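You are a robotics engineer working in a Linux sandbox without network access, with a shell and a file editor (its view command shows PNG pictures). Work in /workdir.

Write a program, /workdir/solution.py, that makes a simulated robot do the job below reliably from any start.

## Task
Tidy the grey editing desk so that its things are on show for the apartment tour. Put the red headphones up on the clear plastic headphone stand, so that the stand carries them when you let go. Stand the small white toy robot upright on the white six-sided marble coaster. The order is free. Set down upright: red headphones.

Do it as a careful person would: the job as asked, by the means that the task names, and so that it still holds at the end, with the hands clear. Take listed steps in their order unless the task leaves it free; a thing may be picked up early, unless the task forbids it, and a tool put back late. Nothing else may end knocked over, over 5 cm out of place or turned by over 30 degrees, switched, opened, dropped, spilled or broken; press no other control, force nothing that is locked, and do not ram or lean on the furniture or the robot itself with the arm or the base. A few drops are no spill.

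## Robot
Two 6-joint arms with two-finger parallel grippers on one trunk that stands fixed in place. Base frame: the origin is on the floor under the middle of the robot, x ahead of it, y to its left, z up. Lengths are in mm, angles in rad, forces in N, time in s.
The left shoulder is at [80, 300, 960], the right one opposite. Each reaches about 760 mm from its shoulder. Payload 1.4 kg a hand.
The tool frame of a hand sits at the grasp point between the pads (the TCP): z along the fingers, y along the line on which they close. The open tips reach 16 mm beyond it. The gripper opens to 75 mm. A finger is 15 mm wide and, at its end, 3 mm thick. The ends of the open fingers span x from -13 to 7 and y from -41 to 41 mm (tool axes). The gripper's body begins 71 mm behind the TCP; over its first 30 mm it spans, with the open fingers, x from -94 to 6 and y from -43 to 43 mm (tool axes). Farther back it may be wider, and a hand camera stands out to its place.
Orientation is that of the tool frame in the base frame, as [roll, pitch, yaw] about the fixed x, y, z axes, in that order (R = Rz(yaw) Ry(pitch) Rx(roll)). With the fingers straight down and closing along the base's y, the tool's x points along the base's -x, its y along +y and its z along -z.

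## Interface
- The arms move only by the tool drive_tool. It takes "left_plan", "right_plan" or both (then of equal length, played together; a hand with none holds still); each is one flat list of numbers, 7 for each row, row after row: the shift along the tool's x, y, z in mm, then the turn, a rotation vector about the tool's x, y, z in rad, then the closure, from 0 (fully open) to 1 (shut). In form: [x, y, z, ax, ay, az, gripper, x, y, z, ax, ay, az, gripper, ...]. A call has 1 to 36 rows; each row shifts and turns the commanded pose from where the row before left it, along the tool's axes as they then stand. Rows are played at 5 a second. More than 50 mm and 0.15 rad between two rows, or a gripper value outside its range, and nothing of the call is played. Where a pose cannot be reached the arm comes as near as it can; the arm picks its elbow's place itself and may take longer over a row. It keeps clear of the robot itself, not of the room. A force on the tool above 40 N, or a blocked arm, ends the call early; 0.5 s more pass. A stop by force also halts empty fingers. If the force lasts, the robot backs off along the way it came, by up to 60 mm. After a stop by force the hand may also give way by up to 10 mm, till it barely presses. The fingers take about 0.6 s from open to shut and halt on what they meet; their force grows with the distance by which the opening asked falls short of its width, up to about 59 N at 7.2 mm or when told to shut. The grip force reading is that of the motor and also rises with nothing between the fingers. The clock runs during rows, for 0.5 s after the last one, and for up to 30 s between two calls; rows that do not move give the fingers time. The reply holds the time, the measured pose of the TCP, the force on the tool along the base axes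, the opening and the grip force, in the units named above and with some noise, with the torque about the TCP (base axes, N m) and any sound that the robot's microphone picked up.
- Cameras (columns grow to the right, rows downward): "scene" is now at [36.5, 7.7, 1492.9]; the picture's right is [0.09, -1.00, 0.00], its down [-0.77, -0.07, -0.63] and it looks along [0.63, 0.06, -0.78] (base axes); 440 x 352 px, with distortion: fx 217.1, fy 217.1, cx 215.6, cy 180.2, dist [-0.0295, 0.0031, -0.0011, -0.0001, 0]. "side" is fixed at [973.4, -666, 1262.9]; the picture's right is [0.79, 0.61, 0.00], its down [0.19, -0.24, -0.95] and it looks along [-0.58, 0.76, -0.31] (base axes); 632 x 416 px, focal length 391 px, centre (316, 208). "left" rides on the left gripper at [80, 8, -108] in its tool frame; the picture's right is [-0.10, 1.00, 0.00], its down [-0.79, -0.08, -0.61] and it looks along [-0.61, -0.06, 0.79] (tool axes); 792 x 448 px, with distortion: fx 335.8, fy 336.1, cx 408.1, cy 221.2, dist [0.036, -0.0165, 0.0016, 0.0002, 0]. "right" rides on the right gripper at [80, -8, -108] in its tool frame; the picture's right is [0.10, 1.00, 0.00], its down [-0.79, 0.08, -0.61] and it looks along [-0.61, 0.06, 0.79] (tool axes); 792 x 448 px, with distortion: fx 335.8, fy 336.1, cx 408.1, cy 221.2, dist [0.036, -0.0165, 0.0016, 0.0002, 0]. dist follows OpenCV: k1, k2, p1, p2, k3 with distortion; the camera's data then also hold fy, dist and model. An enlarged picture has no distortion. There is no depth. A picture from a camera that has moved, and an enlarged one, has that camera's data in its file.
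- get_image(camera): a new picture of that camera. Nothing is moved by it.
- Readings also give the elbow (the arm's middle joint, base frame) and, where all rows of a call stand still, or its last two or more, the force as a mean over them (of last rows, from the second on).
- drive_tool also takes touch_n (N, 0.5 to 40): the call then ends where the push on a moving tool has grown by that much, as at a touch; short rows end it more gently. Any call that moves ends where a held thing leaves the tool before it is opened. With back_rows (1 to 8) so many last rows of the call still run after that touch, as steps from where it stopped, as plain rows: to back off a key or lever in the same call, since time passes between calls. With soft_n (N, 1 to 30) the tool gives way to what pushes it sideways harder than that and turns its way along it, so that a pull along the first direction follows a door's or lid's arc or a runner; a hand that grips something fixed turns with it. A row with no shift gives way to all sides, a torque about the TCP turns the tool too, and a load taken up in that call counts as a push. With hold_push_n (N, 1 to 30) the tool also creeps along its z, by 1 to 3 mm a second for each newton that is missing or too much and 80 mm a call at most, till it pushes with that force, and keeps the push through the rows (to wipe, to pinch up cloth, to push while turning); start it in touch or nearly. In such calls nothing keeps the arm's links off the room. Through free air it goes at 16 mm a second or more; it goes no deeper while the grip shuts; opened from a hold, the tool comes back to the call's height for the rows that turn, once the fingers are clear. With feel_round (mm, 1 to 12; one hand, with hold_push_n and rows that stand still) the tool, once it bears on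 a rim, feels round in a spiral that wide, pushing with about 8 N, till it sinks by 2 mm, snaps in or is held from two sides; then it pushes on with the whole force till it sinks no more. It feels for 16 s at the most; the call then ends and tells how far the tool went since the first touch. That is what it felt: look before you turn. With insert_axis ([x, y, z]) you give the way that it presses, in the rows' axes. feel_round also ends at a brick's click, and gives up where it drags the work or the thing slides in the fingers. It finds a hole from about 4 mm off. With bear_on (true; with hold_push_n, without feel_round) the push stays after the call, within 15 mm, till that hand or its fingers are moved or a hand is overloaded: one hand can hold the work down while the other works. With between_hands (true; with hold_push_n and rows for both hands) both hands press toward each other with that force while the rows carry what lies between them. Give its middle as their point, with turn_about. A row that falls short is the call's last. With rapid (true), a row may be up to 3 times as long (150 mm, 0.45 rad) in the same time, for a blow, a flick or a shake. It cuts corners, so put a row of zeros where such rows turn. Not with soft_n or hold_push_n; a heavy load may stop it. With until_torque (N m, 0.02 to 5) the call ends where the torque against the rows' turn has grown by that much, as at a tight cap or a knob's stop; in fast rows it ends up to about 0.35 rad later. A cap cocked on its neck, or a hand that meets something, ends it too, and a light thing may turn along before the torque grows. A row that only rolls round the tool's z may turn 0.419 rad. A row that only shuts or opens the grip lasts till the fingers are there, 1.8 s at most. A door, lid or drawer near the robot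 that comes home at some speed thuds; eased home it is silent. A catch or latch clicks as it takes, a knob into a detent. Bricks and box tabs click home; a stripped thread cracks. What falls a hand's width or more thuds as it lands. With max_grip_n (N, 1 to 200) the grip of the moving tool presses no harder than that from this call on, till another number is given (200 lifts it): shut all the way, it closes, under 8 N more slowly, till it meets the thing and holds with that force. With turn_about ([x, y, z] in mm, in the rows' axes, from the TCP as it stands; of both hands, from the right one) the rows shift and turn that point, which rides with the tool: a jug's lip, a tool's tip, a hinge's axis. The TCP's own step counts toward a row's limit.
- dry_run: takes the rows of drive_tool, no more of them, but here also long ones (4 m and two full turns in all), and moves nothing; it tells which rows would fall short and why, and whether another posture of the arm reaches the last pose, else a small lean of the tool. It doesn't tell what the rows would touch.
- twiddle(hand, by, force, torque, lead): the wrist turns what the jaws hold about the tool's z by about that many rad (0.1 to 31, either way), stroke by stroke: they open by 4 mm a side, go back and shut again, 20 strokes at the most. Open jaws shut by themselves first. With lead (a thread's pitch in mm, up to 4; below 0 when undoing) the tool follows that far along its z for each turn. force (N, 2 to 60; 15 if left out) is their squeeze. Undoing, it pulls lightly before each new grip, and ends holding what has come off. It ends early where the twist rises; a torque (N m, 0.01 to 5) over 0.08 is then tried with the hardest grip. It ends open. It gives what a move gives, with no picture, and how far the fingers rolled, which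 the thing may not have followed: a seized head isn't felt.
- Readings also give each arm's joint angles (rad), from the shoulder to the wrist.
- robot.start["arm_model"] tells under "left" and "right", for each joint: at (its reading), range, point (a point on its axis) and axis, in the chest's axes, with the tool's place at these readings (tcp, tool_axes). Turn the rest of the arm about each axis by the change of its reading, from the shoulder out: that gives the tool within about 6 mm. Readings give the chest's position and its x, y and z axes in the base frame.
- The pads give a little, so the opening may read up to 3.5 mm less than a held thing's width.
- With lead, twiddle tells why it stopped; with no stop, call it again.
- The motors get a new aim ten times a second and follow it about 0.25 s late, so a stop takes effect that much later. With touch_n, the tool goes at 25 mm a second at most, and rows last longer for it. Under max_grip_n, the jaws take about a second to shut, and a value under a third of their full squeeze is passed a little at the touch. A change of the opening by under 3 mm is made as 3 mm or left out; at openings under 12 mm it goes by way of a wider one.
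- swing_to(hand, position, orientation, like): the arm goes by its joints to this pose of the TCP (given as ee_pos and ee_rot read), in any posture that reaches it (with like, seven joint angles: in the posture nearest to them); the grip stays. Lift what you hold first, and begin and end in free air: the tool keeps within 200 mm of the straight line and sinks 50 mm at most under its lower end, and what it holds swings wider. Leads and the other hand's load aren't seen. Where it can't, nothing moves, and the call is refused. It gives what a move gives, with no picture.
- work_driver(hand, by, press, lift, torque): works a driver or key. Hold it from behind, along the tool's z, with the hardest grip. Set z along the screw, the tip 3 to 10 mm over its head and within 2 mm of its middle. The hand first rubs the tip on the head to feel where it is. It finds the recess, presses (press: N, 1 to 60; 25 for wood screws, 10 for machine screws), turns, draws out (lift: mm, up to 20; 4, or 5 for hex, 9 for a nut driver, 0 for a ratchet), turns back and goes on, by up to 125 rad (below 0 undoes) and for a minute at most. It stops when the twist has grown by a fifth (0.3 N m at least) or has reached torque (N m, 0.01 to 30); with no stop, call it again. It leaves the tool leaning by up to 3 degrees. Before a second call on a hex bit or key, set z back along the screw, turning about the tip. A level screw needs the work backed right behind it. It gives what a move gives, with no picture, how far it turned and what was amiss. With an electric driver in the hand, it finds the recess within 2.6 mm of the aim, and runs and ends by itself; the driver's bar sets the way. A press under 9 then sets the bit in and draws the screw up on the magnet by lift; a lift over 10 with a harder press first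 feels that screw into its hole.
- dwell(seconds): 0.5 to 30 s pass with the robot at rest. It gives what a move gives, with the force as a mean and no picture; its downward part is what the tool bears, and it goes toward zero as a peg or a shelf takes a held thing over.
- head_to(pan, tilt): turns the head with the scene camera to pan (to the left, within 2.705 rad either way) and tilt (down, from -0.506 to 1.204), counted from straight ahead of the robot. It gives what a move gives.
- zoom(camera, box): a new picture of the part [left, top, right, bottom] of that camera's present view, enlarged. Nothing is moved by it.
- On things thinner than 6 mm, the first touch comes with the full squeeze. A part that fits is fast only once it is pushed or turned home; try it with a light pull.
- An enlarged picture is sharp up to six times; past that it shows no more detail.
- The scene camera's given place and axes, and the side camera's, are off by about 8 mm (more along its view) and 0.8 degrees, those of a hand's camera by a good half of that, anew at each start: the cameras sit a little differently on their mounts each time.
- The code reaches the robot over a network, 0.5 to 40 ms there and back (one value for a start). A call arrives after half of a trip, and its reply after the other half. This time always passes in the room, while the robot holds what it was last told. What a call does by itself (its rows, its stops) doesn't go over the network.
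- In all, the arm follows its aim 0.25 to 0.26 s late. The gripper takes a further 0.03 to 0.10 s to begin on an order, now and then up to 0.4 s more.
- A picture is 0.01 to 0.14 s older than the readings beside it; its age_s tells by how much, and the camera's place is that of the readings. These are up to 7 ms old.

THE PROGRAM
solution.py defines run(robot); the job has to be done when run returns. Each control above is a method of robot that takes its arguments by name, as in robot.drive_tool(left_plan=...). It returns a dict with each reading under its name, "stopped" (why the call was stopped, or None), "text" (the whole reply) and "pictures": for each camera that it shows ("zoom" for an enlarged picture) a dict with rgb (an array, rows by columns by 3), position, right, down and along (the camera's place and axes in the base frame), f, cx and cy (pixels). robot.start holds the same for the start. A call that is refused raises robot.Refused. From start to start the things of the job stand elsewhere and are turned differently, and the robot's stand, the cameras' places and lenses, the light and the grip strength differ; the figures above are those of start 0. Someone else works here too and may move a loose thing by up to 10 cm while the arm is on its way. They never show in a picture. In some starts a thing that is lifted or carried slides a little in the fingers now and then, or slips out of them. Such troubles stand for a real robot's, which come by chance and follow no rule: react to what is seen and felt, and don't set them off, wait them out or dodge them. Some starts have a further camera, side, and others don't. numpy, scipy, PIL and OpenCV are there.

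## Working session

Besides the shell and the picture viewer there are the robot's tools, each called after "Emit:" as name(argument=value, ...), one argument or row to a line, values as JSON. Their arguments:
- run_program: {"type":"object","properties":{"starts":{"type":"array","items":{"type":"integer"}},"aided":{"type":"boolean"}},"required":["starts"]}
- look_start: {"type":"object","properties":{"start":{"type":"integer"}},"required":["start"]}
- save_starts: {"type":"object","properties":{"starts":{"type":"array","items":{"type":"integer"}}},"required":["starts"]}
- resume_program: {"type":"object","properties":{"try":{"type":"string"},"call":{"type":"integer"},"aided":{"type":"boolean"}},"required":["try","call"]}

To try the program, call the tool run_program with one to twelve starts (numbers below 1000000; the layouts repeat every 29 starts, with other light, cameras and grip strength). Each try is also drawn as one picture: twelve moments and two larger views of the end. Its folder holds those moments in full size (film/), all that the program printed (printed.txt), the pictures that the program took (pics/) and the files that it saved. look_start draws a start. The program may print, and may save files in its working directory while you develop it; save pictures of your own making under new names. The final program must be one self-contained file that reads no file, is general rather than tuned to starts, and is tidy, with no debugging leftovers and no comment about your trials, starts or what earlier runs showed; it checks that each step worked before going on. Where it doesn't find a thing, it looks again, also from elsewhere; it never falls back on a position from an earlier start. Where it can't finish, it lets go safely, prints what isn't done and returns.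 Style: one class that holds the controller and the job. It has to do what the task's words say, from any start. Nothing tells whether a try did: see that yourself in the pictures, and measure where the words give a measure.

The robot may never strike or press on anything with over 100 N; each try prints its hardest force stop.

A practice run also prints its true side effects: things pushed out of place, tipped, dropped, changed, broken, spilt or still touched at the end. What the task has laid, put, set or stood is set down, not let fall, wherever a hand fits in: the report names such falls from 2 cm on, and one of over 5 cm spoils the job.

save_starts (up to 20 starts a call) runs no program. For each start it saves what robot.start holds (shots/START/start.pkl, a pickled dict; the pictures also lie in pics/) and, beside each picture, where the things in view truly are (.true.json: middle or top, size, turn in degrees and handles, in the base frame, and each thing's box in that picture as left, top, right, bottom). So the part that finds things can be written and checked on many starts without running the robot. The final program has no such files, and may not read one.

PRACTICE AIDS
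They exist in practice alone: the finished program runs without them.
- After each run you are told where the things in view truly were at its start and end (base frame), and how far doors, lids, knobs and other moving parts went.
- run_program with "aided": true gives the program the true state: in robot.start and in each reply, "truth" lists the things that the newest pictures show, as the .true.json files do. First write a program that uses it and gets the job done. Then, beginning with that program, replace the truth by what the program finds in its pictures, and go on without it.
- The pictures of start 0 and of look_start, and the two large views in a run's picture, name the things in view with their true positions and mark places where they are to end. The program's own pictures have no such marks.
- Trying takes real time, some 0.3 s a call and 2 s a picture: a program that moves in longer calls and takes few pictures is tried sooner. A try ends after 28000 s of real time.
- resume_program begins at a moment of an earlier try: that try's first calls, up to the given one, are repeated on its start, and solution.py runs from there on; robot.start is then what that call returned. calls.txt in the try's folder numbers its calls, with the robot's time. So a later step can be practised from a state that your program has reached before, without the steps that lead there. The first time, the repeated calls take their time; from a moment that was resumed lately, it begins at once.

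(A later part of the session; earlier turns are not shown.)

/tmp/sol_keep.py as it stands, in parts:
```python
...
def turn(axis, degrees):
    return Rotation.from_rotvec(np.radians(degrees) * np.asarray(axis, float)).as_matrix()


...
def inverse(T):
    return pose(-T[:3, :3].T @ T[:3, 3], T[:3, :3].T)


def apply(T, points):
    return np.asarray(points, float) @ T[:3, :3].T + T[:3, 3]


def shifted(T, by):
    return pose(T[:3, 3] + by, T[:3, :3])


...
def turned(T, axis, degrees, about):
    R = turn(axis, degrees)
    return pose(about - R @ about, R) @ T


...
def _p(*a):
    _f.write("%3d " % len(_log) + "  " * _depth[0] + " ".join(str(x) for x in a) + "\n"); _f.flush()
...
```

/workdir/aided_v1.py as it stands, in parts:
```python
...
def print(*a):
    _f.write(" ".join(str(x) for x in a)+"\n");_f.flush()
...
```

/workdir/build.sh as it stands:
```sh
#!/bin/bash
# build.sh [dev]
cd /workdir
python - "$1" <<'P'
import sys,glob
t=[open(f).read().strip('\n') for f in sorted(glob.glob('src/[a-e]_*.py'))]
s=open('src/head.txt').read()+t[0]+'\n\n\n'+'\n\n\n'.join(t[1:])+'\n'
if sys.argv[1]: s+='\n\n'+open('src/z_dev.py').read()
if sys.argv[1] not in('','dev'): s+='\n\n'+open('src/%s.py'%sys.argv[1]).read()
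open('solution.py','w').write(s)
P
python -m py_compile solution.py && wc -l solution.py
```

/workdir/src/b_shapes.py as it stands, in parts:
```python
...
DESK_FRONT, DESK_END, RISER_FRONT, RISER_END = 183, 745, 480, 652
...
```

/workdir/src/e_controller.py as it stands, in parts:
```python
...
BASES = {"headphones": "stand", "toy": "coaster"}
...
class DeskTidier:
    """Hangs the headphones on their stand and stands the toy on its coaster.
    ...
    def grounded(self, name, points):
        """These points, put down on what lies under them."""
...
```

Emit:
run_program(
  starts=[27,7,16,25,21,0,6,2],
  aided=true,
)

```text
start 27: the program ran to its end; ended at 111 s after 106 calls; force stops 0; side effects: none; picture: runs/019_start27/film.png
truly, at the start (base frame, mm): red headphones middle [425.0, 28.0, 794.0], turned 45.0 degrees; headphone stand middle [802.0, -187.0, 880.0], turned -146.0 degrees; toy robot middle [674.0, 172.0, 917.0], turned -93.0 degrees; marble coaster middle [574.0, -153.0, 765.0], turned -19.0 degrees; video cable middle [390.0, 434.0, 763.0]; wide video plug middle [273.0, 416.0, 764.0], turned -148.0 degrees; left monitor middle [356.0, 580.0, 935.0], turned -26.0 degrees; memory stick middle [208.0, 530.0, 864.0], turned -41.0 degrees; left monitor screen middle [347.0, 563.0, 1080.0], turned to -0.0 degrees (shut -2.0, open 18.0); right desk drawer middle [560.0, -45.0, 683.0], slid to 0.0 (shut 0.0, open 180.0); right monitor middle [744.0, 192.0, 935.0], turned -66.0 degrees; right monitor screen middle [726.0, 186.0, 1080.0], turned to -0.0 degrees (shut -2.0, open 18.0); left white drawer middle [192.0, 637.0, 792.0], slid to 0.0 (shut 0.0, open 180.0); card reader middle [192.0, 656.0, 868.0], turned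 -57.0 degrees; plug adapter middle [122.0, 631.0, 863.0], turned -20.0 degrees; right white drawer middle [759.0, 70.0, 792.0], slid to 0.0 (shut 0.0, open 180.0)
truly, at the end (base frame, mm): red headphones middle [805.0, -193.0, 906.0], turned 51.0 degrees; headphone stand middle [802.0, -191.0, 880.0], turned -146.0 degrees; toy robot middle [580.0, -150.0, 819.0], turned -130.0 degrees; marble coaster middle [574.0, -153.0, 765.0], turned -19.0 degrees; wide video plug middle [273.0, 416.0, 764.0], turned -148.0 degrees; video cable middle [390.0, 434.0, 763.0]; left monitor screen middle [347.0, 563.0, 1080.0], turned to -0.0 degrees (shut -2.0, open 18.0); memory stick middle [208.0, 530.0, 864.0], turned -41.0 degrees; left monitor middle [356.0, 580.0, 935.0], turned -26.0 degrees; charging cable middle [580.0, 306.0, 763.0]; card reader middle [192.0, 656.0, 868.0], turned -57.0 degrees; left white drawer middle [192.0, 637.0, 792.0], slid to 0.0 (shut 0.0, open 180.0); plug adapter middle [122.0, 631.0, 863.0], turned -20.0 degrees; right monitor screen middle [726.0, 186.0, 1080.0], turned to -0.1 degrees (shut -2.0, open 18.0); right desk drawer middle [560.0, -45.0, 683.0], slid to 0.0 (shut 0.0, open 180.0); right monitor middle [744.0, 192.0, 935.0], turned -66.0 degrees
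truly, parts that move: left monitor screen turns from -2 (shut) to 18 (open) degrees: -0 at the start, -0 to -0 on the way, -0 at the end; right desk drawer slides from 0 (shut) to 180 (open) mm: 0 at the start, 0 to 0 on the way, 0 at the end; right monitor screen turns from -2 (shut) to 18 (open) degrees: -0 at the start, -0.1 to -0 on the way, -0.1 at the end; left white drawer slides from 0 (shut) to 180 (open) mm: 0 at the start, 0 to 0 on the way, 0 at the end; right white drawer slides from 0 (shut) to 180 (open) mm: 0 at the start, 0 to 0 on the way, 0 at the end; left monitor power button slides from 0 (shut) to 2 (open) mm: -0 at the start, -0 to -0 on the way, -0 at the end; right monitor power button slides from 0 (shut) to 2 (open) mm: -0 at the start, -0 to -0 on the way, -0 at the end; printer power button slides from 0 (shut) to 2 (open) mm: -0 at the start, -0 to -0 on the way, -0 at the end
Done: the headphones on the stand.
Done: the toy on the coaster.
calls 106 cpu 30

start 7: the program ran to its end; ended at 97 s after 99 calls; force stops 0; side effects: none; picture: runs/019_start7/film.png
truly, at the start (base frame, mm): red headphones middle [425.0, 28.0, 794.0], turned 45.0 degrees; headphone stand middle [734.0, -180.0, 880.0], turned -131.0 degrees; toy robot middle [674.0, 172.0, 917.0], turned -93.0 degrees; marble coaster middle [571.0, -121.0, 765.0], turned -101.0 degrees; wide video plug middle [273.0, 416.0, 764.0], turned -148.0 degrees; left monitor middle [356.0, 580.0, 935.0], turned -26.0 degrees; memory stick middle [208.0, 530.0, 864.0], turned -41.0 degrees; left monitor screen middle [347.0, 563.0, 1080.0], turned to -0.0 degrees (shut -2.0, open 18.0); right desk drawer middle [560.0, -45.0, 683.0], slid to 0.0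 (shut 0.0, open 180.0); right monitor middle [744.0, 192.0, 935.0], turned -66.0 degrees; right monitor screen middle [726.0, 186.0, 1080.0], turned to -0.0 degrees (shut -2.0, open 18.0); left white drawer middle [192.0, 637.0, 792.0], slid to 0.0 (shut 0.0, open 180.0); card reader middle [192.0, 656.0, 868.0], turned -57.0 degrees; plug adapter middle [122.0, 631.0, 863.0], turned -20.0 degrees; right white drawer middle [759.0, 70.0, 792.0], slid to 0.0 (shut 0.0, open 180.0)
truly, at the end (base frame, mm): red headphones middle [734.0, -181.0, 906.0], turned 97.0 degrees; headphone stand middle [734.0, -180.0, 880.0], turned -131.0 degrees; toy robot middle [574.0, -123.0, 819.0], turned -131.0 degrees; marble coaster middle [571.0, -121.0, 765.0], turned -100.0 degrees; wide video plug middle [273.0, 416.0, 764.0], turned -148.0 degrees; left monitor screen middle [347.0, 563.0, 1080.0], turned to -0.0 degrees (shut -2.0, open 18.0); memory stick middle [208.0, 530.0, 864.0], turned -41.0 degrees; left monitor middle [356.0, 580.0, 935.0], turned -26.0 degrees; charging cable middle [580.0, 306.0, 763.0]; card reader middle [192.0, 656.0, 868.0], turned -57.0 degrees; left white drawer middle [192.0, 637.0, 792.0], slid to 0.0 (shut 0.0, open 180.0); plug adapter middle [122.0, 631.0, 863.0], turned -20.0 degrees; right monitor screen middle [726.0, 186.0, 1080.0], turned to -0.1 degrees (shut -2.0, open 18.0); right desk drawer middle [560.0, -45.0, 683.0], slid to 0.0 (shut 0.0, open 180.0)
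truly, parts that move: left monitor screen turns from -2 (shut) to 18 (open) degrees: -0 at the start, -0 to -0 on the way, -0 at the end; right desk drawer slides from 0 (shut) to 180 (open) mm: 0 at the start, 0 to 0 on the way, 0 at the end; right monitor screen turns from -2 (shut) to 18 (open) degrees: -0 at the start, -0.1 to -0 on the way, -0.1 at the end; left white drawer slides from 0 (shut) to 180 (open) mm: 0 at the start, 0 to 0 on the way, 0 at the end; right white drawer slides from 0 (shut) to 180 (open) mm: 0 at the start, 0 to 0 on the way, 0 at the end; left monitor power button slides from 0 (shut) to 2 (open) mm: -0 at the start, -0 to -0 on the way, -0 at the end; right monitor power button slides from 0 (shut) to 2 (open) mm: -0 at the start, -0 to -0 on the way, -0 at the end; printer print button slides from 0 (shut) to 2 (open) mm: -0 at the start, -0 to -0 on the way, -0 at the end
Done: the headphones on the stand.
Done: the toy on the coaster.
calls 99 cpu 21

start 16: the program ran to its end; ended at 104 s after 107 calls; force stops 0; side effects: none; picture: runs/019_start16/film.png
truly, at the start (base frame, mm): red headphones middle [425.0, 28.0, 794.0], turned 45.0 degrees; headphone stand middle [754.0, -190.0, 880.0], turned 141.0 degrees; toy robot middle [674.0, 172.0, 917.0], turned -93.0 degrees; marble coaster middle [626.0, -66.0, 765.0], turned -58.0 degrees; video cable middle [390.0, 434.0, 763.0]; wide video plug middle [273.0, 416.0, 764.0], turned -148.0 degrees; left monitor middle [356.0, 580.0, 935.0], turned -26.0 degrees; memory stick middle [208.0, 530.0, 864.0], turned -41.0 degrees; left monitor screen middle [347.0, 563.0, 1080.0], turned to -0.0 degrees (shut -2.0, open 18.0); right desk drawer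 middle [560.0, -45.0, 683.0], slid to 0.0 (shut 0.0, open 180.0); right monitor middle [744.0, 192.0, 935.0], turned -66.0 degrees; left desk drawer middle [104.0, 411.0, 683.0], slid to 0.0 (shut 0.0, open 300.0); right monitor screen middle [726.0, 186.0, 1080.0], turned to -0.0 degrees (shut -2.0, open 18.0); left white drawer middle [192.0, 637.0, 792.0], slid to 0.0 (shut 0.0, open 180.0); card reader middle [192.0, 656.0, 868.0], turned -57.0 degrees; plug adapter middle [122.0, 631.0, 863.0], turned -20.0 degrees
truly, at the end (base frame, mm): red headphones middle [753.0, -189.0, 904.0], turned 107.0 degrees; headphone stand middle [754.0, -188.0, 880.0], turned 141.0 degrees; toy robot middle [630.0, -67.0, 819.0], turned -120.0 degrees; marble coaster middle [626.0, -66.0, 765.0], turned -58.0 degrees; wide video plug middle [273.0, 416.0, 764.0], turned -148.0 degrees; video cable middle [390.0, 434.0, 763.0]; left monitor screen middle [347.0, 563.0, 1080.0], turned to -0.0 degrees (shut -2.0, open 18.0); memory stick middle [208.0, 530.0, 864.0], turned -41.0 degrees; left monitor middle [356.0, 580.0, 935.0], turned -26.0 degrees; charging cable middle [580.0, 306.0, 763.0]; card reader middle [192.0, 656.0, 868.0], turned -57.0 degrees; left desk drawer middle [104.0, 411.0, 683.0], slid to 0.0 (shut 0.0, open 300.0); left white drawer middle [192.0, 637.0, 792.0], slid to 0.0 (shut 0.0, open 180.0); right monitor screen middle [726.0, 186.0, 1080.0], turned to -0.1 degrees (shut -2.0, open 18.0); right desk drawer middle [560.0, -45.0, 683.0], slid to 0.0 (shut 0.0, open 180.0); right monitor middle [744.0, 192.0, 935.0], turned -66.0 degrees
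truly, parts that move: left monitor screen turns from -2 (shut) to 18 (open) degrees: -0 at the start, -0 to -0 on the way, -0 at the end; right desk drawer slides from 0 (shut) to 180 (open) mm: 0 at the start, 0 to 0 on the way, 0 at the end; left desk drawer slides from 0 (shut) to 300 (open) mm: 0 at the start, 0 to 0 on the way, 0 at the end; right monitor screen turns from -2 (shut) to 18 (open) degrees: -0 at the start, -0.1 to -0 on the way, -0.1 at the end; left white drawer slides from 0 (shut) to 180 (open) mm: 0 at the start, 0 to 0 on the way, 0 at the end; left monitor power button slides from 0 (shut) to 2 (open) mm: -0 at the start, -0 to -0 on the way, -0 at the end; right white drawer slides from 0 (shut) to 180 (open) mm: 0 at the start, 0 to 0 on the way, 0 at the end; right monitor power button slides from 0 (shut) to 2 (open) mm: -0 at the start, -0 to -0 on the way, -0 at the end
Done: the headphones on the stand.
Done: the toy on the coaster.
calls 107 cpu 22

start 25: the program ran to its end; ended at 94 s after 96 calls; force stops 0; side effects: none; picture: runs/019_start25/film.png
truly, at the start (base frame, mm): red headphones middle [460.0, -7.0, 794.0], turned 45.0 degrees; headphone stand middle [809.0, -249.0, 880.0], turned -12.0 degrees; toy robot middle [709.0, 136.0, 917.0], turned -93.0 degrees; marble coaster middle [582.0, -177.0, 765.0], turned -23.0 degrees; wide video plug middle [308.0, 380.0, 764.0], turned -148.0 degrees; left monitor middle [392.0, 544.0, 935.0], turned -26.0 degrees; charging cable middle [616.0, 270.0, 763.0]; left monitor screen middle [383.0, 528.0, 1080.0], turned to -0.0 degrees (shut -2.0, open 18.0); left desk drawer middle [139.0, 376.0, 683.0], slid to 0.0 (shut 0.0, open 300.0); left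 white drawer middle [228.0, 601.0, 792.0], slid to 0.0 (shut 0.0, open 180.0); right desk drawer middle [595.0, -80.0, 683.0], slid to 0.0 (shut 0.0, open 180.0); card reader middle [228.0, 621.0, 868.0], turned -57.0 degrees; plug adapter middle [157.0, 595.0, 863.0], turned -20.0 degrees; right monitor middle [779.0, 157.0, 935.0], turned -66.0 degrees; right monitor screen middle [762.0, 150.0, 1080.0], turned to -0.0 degrees (shut -2.0, open 18.0)
truly, at the end (base frame, mm): red headphones middle [806.0, -247.0, 904.0], turned 88.0 degrees; headphone stand middle [809.0, -249.0, 880.0], turned -12.0 degrees; toy robot middle [583.0, -174.0, 819.0], turned -131.0 degrees; marble coaster middle [582.0, -177.0, 765.0], turned -23.0 degrees; wide video plug middle [308.0, 380.0, 764.0], turned -148.0 degrees; memory stick middle [244.0, 495.0, 864.0], turned -41.0 degrees; left monitor screen middle [383.0, 528.0, 1080.0], turned to -0.0 degrees (shut -2.0, open 18.0); left monitor middle [392.0, 544.0, 935.0], turned -26.0 degrees; card reader middle [228.0, 621.0, 868.0], turned -57.0 degrees; left white drawer middle [228.0, 601.0, 792.0], slid to 0.0 (shut 0.0, open 180.0); left desk drawer middle [139.0, 376.0, 683.0], slid to 0.0 (shut 0.0, open 300.0); charging cable middle [616.0, 270.0, 763.0]; right desk drawer middle [595.0, -80.0, 683.0], slid to 0.0 (shut 0.0, open 180.0)
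truly, parts that move: left monitor screen turns from -2 (shut) to 18 (open) degrees: -0 at the start, -0 to -0 on the way, -0 at the end; left desk drawer slides from 0 (shut) to 300 (open) mm: 0 at the start, 0 to 0 on the way, 0 at the end; left white drawer slides from 0 (shut) to 180 (open) mm: 0 at the start, 0 to 0 on the way, 0 at the end; right desk drawer slides from 0 (shut) to 180 (open) mm: 0 at the start, 0 to 0 on the way, 0 at the end; right monitor screen turns from -2 (shut) to 18 (open) degrees: -0 at the start, -0.1 to -0 on the way, -0.1 at the end; left monitor power button slides from 0 (shut) to 2 (open) mm: -0 at the start, -0 to -0 on the way, -0 at the end; right white drawer slides from 0 (shut) to 180 (open) mm: 0 at the start, 0 to 0 on the way, 0 at the end; right monitor power button slides from 0 (shut) to 2 (open) mm: -0 at the start, -0 to -0 on the way, -0 at the end
Done: the headphones on the stand.
Done: the toy on the coaster.
calls 96 cpu 21

start 21: the program ran to its end; ended at 100 s after 101 calls; force stops 0; side effects: none; picture: runs/019_start21/film.png
truly, at the start (base frame, mm): red headphones middle [460.0, -7.0, 794.0], turned 45.0 degrees; headphone stand middle [717.0, -287.0, 880.0], turned 172.0 degrees; toy robot middle [709.0, 136.0, 917.0], turned -93.0 degrees; marble coaster middle [581.0, -151.0, 765.0], turned -107.0 degrees; wide video plug middle [308.0, 380.0, 764.0], turned -148.0 degrees; left monitor middle [392.0, 544.0, 935.0], turned -26.0 degrees; memory stick middle [244.0, 495.0, 864.0], turned -41.0 degrees; charging cable middle [616.0, 270.0, 763.0]; left monitor screen middle [383.0, 528.0, 1080.0], turned to -0.0 degrees (shut -2.0, open 18.0); left desk drawer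 middle [139.0, 376.0, 683.0], slid to 0.0 (shut 0.0, open 300.0); left white drawer middle [228.0, 601.0, 792.0], slid to 0.0 (shut 0.0, open 180.0); right desk drawer middle [595.0, -80.0, 683.0], slid to 0.0 (shut 0.0, open 180.0); card reader middle [228.0, 621.0, 868.0], turned -57.0 degrees; right monitor middle [779.0, 157.0, 935.0], turned -66.0 degrees; right monitor screen middle [762.0, 150.0, 1080.0], turned to -0.0 degrees (shut -2.0, open 18.0)
truly, at the end (base frame, mm): red headphones middle [715.0, -288.0, 904.0], turned 84.0 degrees; headphone stand middle [717.0, -287.0, 880.0], turned 172.0 degrees; toy robot middle [581.0, -146.0, 819.0], turned -131.0 degrees; marble coaster middle [581.0, -151.0, 765.0], turned -107.0 degrees; wide video plug middle [308.0, 380.0, 764.0], turned -148.0 degrees; memory stick middle [244.0, 495.0, 864.0], turned -41.0 degrees; left monitor screen middle [383.0, 528.0, 1080.0], turned to -0.0 degrees (shut -2.0, open 18.0); left monitor middle [392.0, 544.0, 935.0], turned -26.0 degrees; card reader middle [228.0, 621.0, 868.0], turned -57.0 degrees; left white drawer middle [228.0, 601.0, 792.0], slid to 0.0 (shut 0.0, open 180.0); left desk drawer middle [139.0, 376.0, 683.0], slid to 0.0 (shut 0.0, open 300.0); charging cable middle [616.0, 270.0, 763.0]; right desk drawer middle [595.0, -80.0, 683.0], slid to 0.0 (shut 0.0, open 180.0)
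truly, parts that move: left monitor screen turns from -2 (shut) to 18 (open) degrees: -0 at the start, -0 to -0 on the way, -0 at the end; left desk drawer slides from 0 (shut) to 300 (open) mm: 0 at the start, 0 to 0 on the way, 0 at the end; left white drawer slides from 0 (shut) to 180 (open) mm: 0 at the start, 0 to 0 on the way, 0 at the end; right desk drawer slides from 0 (shut) to 180 (open) mm: 0 at the start, 0 to 0 on the way, 0 at the end; right monitor screen turns from -2 (shut) to 18 (open) degrees: -0 at the start, -0.1 to -0 on the way, -0.1 at the end; left monitor power button slides from 0 (shut) to 2 (open) mm: -0 at the start, -0 to -0 on the way, -0 at the end; right white drawer slides from 0 (shut) to 180 (open) mm: 0 at the start, 0 to 0 on the way, 0 at the end; right monitor power button slides from 0 (shut) to 2 (open) mm: -0 at the start, -0 to -0 on the way, -0 at the end
Done: the headphones on the stand.
Done: the toy on the coaster.
calls 101 cpu 24

start 0: the program ran to its end; ended at 95 s after 101 calls; force stops 0; side effects: none; picture: runs/019_start0/film.png
truly, at the start (base frame, mm): red headphones middle [425.0, 28.0, 794.0], turned 45.0 degrees; headphone stand middle [634.0, -265.0, 880.0], turned -151.0 degrees; toy robot middle [674.0, 172.0, 917.0], turned -93.0 degrees; marble coaster middle [695.0, -104.0, 765.0], turned 142.0 degrees; wide video plug middle [273.0, 416.0, 764.0], turned -148.0 degrees; left monitor middle [356.0, 580.0, 935.0], turned -26.0 degrees; memory stick middle [208.0, 530.0, 864.0], turned -41.0 degrees; left monitor screen middle [347.0, 563.0, 1080.0], turned to -0.0 degrees (shut -2.0, open 18.0); right desk drawer middle [560.0, -45.0, 683.0], slid to 0.0 (shut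 0.0, open 180.0); right monitor middle [744.0, 192.0, 935.0], turned -66.0 degrees; right monitor screen middle [726.0, 186.0, 1080.0], turned to -0.0 degrees (shut -2.0, open 18.0); left white drawer middle [192.0, 637.0, 792.0], slid to 0.0 (shut 0.0, open 180.0); card reader middle [192.0, 656.0, 868.0], turned -57.0 degrees; plug adapter middle [122.0, 631.0, 863.0], turned -20.0 degrees; right white drawer middle [759.0, 70.0, 792.0], slid to 0.0 (shut 0.0, open 180.0)
truly, at the end (base frame, mm): red headphones middle [633.0, -266.0, 904.0], turned 95.0 degrees; headphone stand middle [634.0, -265.0, 880.0], turned -151.0 degrees; toy robot middle [704.0, -103.0, 819.0], turned -121.0 degrees; marble coaster middle [695.0, -104.0, 765.0], turned 142.0 degrees; wide video plug middle [273.0, 416.0, 764.0], turned -148.0 degrees; left monitor screen middle [347.0, 563.0, 1080.0], turned to -0.0 degrees (shut -2.0, open 18.0); memory stick middle [208.0, 530.0, 864.0], turned -41.0 degrees; left monitor middle [356.0, 580.0, 935.0], turned -26.0 degrees; charging cable middle [580.0, 306.0, 763.0]; card reader middle [192.0, 656.0, 868.0], turned -57.0 degrees; left white drawer middle [192.0, 637.0, 792.0], slid to 0.0 (shut 0.0, open 180.0); right monitor screen middle [726.0, 186.0, 1080.0], turned to -0.1 degrees (shut -2.0, open 18.0); right desk drawer middle [560.0, -45.0, 683.0], slid to 0.0 (shut 0.0, open 180.0); right monitor middle [744.0, 192.0, 935.0], turned -66.0 degrees
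truly, parts that move: left monitor screen turns from -2 (shut) to 18 (open) degrees: -0 at the start, -0 to -0 on the way, -0 at the end; right desk drawer slides from 0 (shut) to 180 (open) mm: 0 at the start, 0 to 0 on the way, 0 at the end; right monitor screen turns from -2 (shut) to 18 (open) degrees: -0 at the start, -0.1 to -0 on the way, -0.1 at the end; left white drawer slides from 0 (shut) to 180 (open) mm: 0 at the start, 0 to 0 on the way, 0 at the end; right white drawer slides from 0 (shut) to 180 (open) mm: 0 at the start, 0 to 0 on the way, 0 at the end; left monitor power button slides from 0 (shut) to 2 (open) mm: -0 at the start, -0 to -0 on the way, -0 at the end; right monitor power button slides from 0 (shut) to 2 (open) mm: -0 at the start, -0 to -0 on the way, -0 at the end; printer print button slides from 0 (shut) to 2 (open) mm: -0 at the start, -0 to -0 on the way, -0 at the end
Done: the headphones on the stand.
Done: the toy on the coaster.
calls 101 cpu 20

start 6: the program ran to its end; ended at 97 s after 102 calls; force stops 0; side effects: none; picture: runs/019_start6/film.png
truly, at the start (base frame, mm): red headphones middle [425.0, 28.0, 794.0], turned 45.0 degrees; headphone stand middle [690.0, -279.0, 880.0], turned -18.0 degrees; toy robot middle [674.0, 172.0, 917.0], turned -93.0 degrees; marble coaster middle [643.0, -89.0, 765.0], turned 140.0 degrees; wide video plug middle [273.0, 416.0, 764.0], turned -148.0 degrees; charging cable middle [580.0, 306.0, 763.0]; left monitor middle [356.0, 580.0, 935.0], turned -26.0 degrees; memory stick middle [208.0, 530.0, 864.0], turned -41.0 degrees; left monitor screen middle [347.0, 563.0, 1080.0], turned to -0.0 degrees (shut -2.0, open 18.0); right desk drawer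 middle [560.0, -45.0, 683.0], slid to 0.0 (shut 0.0, open 180.0); right monitor middle [744.0, 192.0, 935.0], turned -66.0 degrees; right monitor screen middle [726.0, 186.0, 1080.0], turned to -0.0 degrees (shut -2.0, open 18.0); left white drawer middle [192.0, 637.0, 792.0], slid to 0.0 (shut 0.0, open 180.0); right white drawer middle [759.0, 70.0, 792.0], slid to 0.0 (shut 0.0, open 180.0)
truly, at the end (base frame, mm): red headphones middle [688.0, -277.0, 904.0], turned 71.0 degrees; headphone stand middle [690.0, -279.0, 880.0], turned -18.0 degrees; toy robot middle [648.0, -91.0, 819.0], turned -119.0 degrees; marble coaster middle [643.0, -89.0, 765.0], turned 140.0 degrees; wide video plug middle [273.0, 416.0, 764.0], turned -148.0 degrees; left monitor screen middle [347.0, 563.0, 1080.0], turned to -0.0 degrees (shut -2.0, open 18.0); memory stick middle [208.0, 530.0, 864.0], turned -41.0 degrees; left monitor middle [356.0, 580.0, 935.0], turned -26.0 degrees; charging cable middle [580.0, 306.0, 763.0]; card reader middle [192.0, 656.0, 868.0], turned -57.0 degrees; left white drawer middle [192.0, 637.0, 792.0], slid to 0.0 (shut 0.0, open 180.0); right desk drawer middle [560.0, -45.0, 683.0], slid to 0.0 (shut 0.0, open 180.0); right monitor screen middle [726.0, 186.0, 1080.0], turned to -0.1 degrees (shut -2.0, open 18.0)
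truly, parts that move: left monitor screen turns from -2 (shut) to 18 (open) degrees: -0 at the start, -0 to -0 on the way, -0 at the end; right desk drawer slides from 0 (shut) to 180 (open) mm: 0 at the start, 0 to 0 on the way, 0 at the end; right monitor screen turns from -2 (shut) to 18 (open) degrees: -0 at the start, -0.1 to -0 on the way, -0.1 at the end; left white drawer slides from 0 (shut) to 180 (open) mm: 0 at the start, 0 to 0 on the way, 0 at the end; right white drawer slides from 0 (shut) to 180 (open) mm: 0 at the start, 0 to 0 on the way, 0 at the end; left monitor power button slides from 0 (shut) to 2 (open) mm: -0 at the start, -0 to -0 on the way, -0 at the end; right monitor power button slides from 0 (shut) to 2 (open) mm: -0 at the start, -0 to -0 on the way, -0 at the end; printer print button slides from 0 (shut) to 2 (open) mm: -0 at the start, -0 to -0 on the way, -0 at the end
Done: the headphones on the stand.
Done: the toy on the coaster.
calls 102 cpu 20

start 2: the program ran to its end; ended at 92 s after 95 calls; force stops 0; side effects: none; picture: runs/019_start2/film.png
truly, at the start (base frame, mm): red headphones middle [425.0, 28.0, 794.0], turned 45.0 degrees; headphone stand middle [751.0, -223.0, 880.0], turned -1.0 degrees; toy robot middle [674.0, 172.0, 917.0], turned -93.0 degrees; marble coaster middle [648.0, -78.0, 765.0], turned 26.0 degrees; wide video plug middle [273.0, 416.0, 764.0], turned -148.0 degrees; left monitor power button middle [562.0, 442.0, 936.0], slid to -0.0 (shut 0.0, open 2.0); charging cable middle [580.0, 306.0, 763.0]; left monitor middle [356.0, 580.0, 935.0], turned -26.0 degrees; left monitor screen middle [347.0, 563.0, 1080.0], turned to -0.0 degrees (shut -2.0, open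 18.0); right desk drawer middle [560.0, -45.0, 683.0], slid to 0.0 (shut 0.0, open 180.0); right monitor middle [744.0, 192.0, 935.0], turned -66.0 degrees; right monitor screen middle [726.0, 186.0, 1080.0], turned to -0.0 degrees (shut -2.0, open 18.0); left white drawer middle [192.0, 637.0, 792.0], slid to 0.0 (shut 0.0, open 180.0); card reader middle [192.0, 656.0, 868.0], turned -57.0 degrees; printer power button middle [794.0, -391.0, 777.0], slid to -0.0 (shut 0.0, open 2.0); right white drawer middle [759.0, 70.0, 792.0], slid to 0.0 (shut 0.0, open 180.0)
truly, at the end (base frame, mm): red headphones middle [753.0, -226.0, 904.0], turned 88.0 degrees; headphone stand middle [751.0, -223.0, 880.0], turned -1.0 degrees; toy robot middle [648.0, -78.0, 819.0], turned -122.0 degrees; marble coaster middle [648.0, -78.0, 765.0], turned 26.0 degrees; wide video plug middle [273.0, 416.0, 764.0], turned -148.0 degrees; left monitor screen middle [347.0, 563.0, 1080.0], turned to -0.0 degrees (shut -2.0, open 18.0); memory stick middle [208.0, 530.0, 864.0], turned -41.0 degrees; left monitor middle [356.0, 580.0, 935.0], turned -26.0 degrees; charging cable middle [580.0, 306.0, 763.0]; card reader middle [192.0, 656.0, 868.0], turned -57.0 degrees; left white drawer middle [192.0, 637.0, 792.0], slid to 0.0 (shut 0.0, open 180.0); right monitor screen middle [726.0, 186.0, 1080.0], turned to -0.1 degrees (shut -2.0, open 18.0); right desk drawer middle [560.0, -45.0, 683.0], slid to 0.0 (shut 0.0, open 180.0)
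truly, parts that move: left monitor power button slides from 0 (shut) to 2 (open) mm: -0 at the start, -0 to -0 on the way, -0 at the end; left monitor screen turns from -2 (shut) to 18 (open) degrees: -0 at the start, -0 to -0 on the way, -0 at the end; right desk drawer slides from 0 (shut) to 180 (open) mm: 0 at the start, 0 to 0 on the way, 0 at the end; right monitor screen turns from -2 (shut) to 18 (open) degrees: -0 at the start, -0.1 to -0 on the way, -0.1 at the end; left white drawer slides from 0 (shut) to 180 (open) mm: 0 at the start, 0 to 0 on the way, 0 at the end; printer power button slides from 0 (shut) to 2 (open) mm: -0 at the start, -0 to -0 on the way, -0 at the end; right white drawer slides from 0 (shut) to 180 (open) mm: 0 at the start, 0 to 0 on the way, 0 at the end; right monitor power button slides from 0 (shut) to 2 (open) mm: -0 at the start, -0 to -0 on the way, -0 at the end
Done: the headphones on the stand.
Done: the toy on the coaster.
calls 95 cpu 20
```

```bash
cd /workdir && cat > src/moved.py <<'E'
# ======== stale beliefs (development only): each thing is believed to be up to 10 cm from where it is
import zlib
_m = {"done": set(), "blind": {}}
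def _offset(self, name):
    rng = np.random.default_rng(zlib.crc32((self.robot.start["text"] + name).encode()))
    T = self.things[name]
    for _ in range(500):
        a, r = rng.uniform(0, 360), rng.uniform(30, 100)
        U = shifted(turned(T, Z, rng.uniform(-20, 20), T[:3, 3]), turn(Z, a) @ X * r)
        x, y, _z = apply(inverse(self.room), U[:3, 3])
        if name == "toy":
            if not (y > RISER_FRONT + 30 and y < 590 and x < 620): continue
            U[2, 3] = self.grounded(name, U[None, :3, 3])[0, 2] + 48
        elif not (DESK_FRONT + 70 < y < RISER_FRONT - 80 and x < 680): continue
        if name != "toy" and min(np.linalg.norm((V - U)[:2, 3]) for n, V in self.things.items() if n != name) < 130: continue
        print("STALE", name, (U - T)[:3, 3].round()); _p("STALE", name, (U - T)[:3, 3].round())
        self.things[name] = U
        _m["blind"][name] = int(rng.integers(1, 5)) if name not in BASES else 0
        return
_survey = DeskTidier.survey
def survey(self, name):
    _survey(self, name)
    if name not in _m["done"]:
        _m["done"].add(name); _offset(self, name)
_deliver = DeskTidier.deliver
def deliver(self):
    base = BASES[self.held]
    if base not in _m["done"]:
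        _m["done"].add(base); _offset(self, base)
    _deliver(self)
_confirm = DeskTidier.confirm
def confirm(self, name, *a):
    if _m["blind"].get(name):
        _m["blind"][name] -= 1; return True
    return _confirm(self, name, *a)
DeskTidier.survey, DeskTidier.deliver, DeskTidier.confirm = survey, deliver, confirm
E
./build.sh moved
```

```text
1493 solution.py
```

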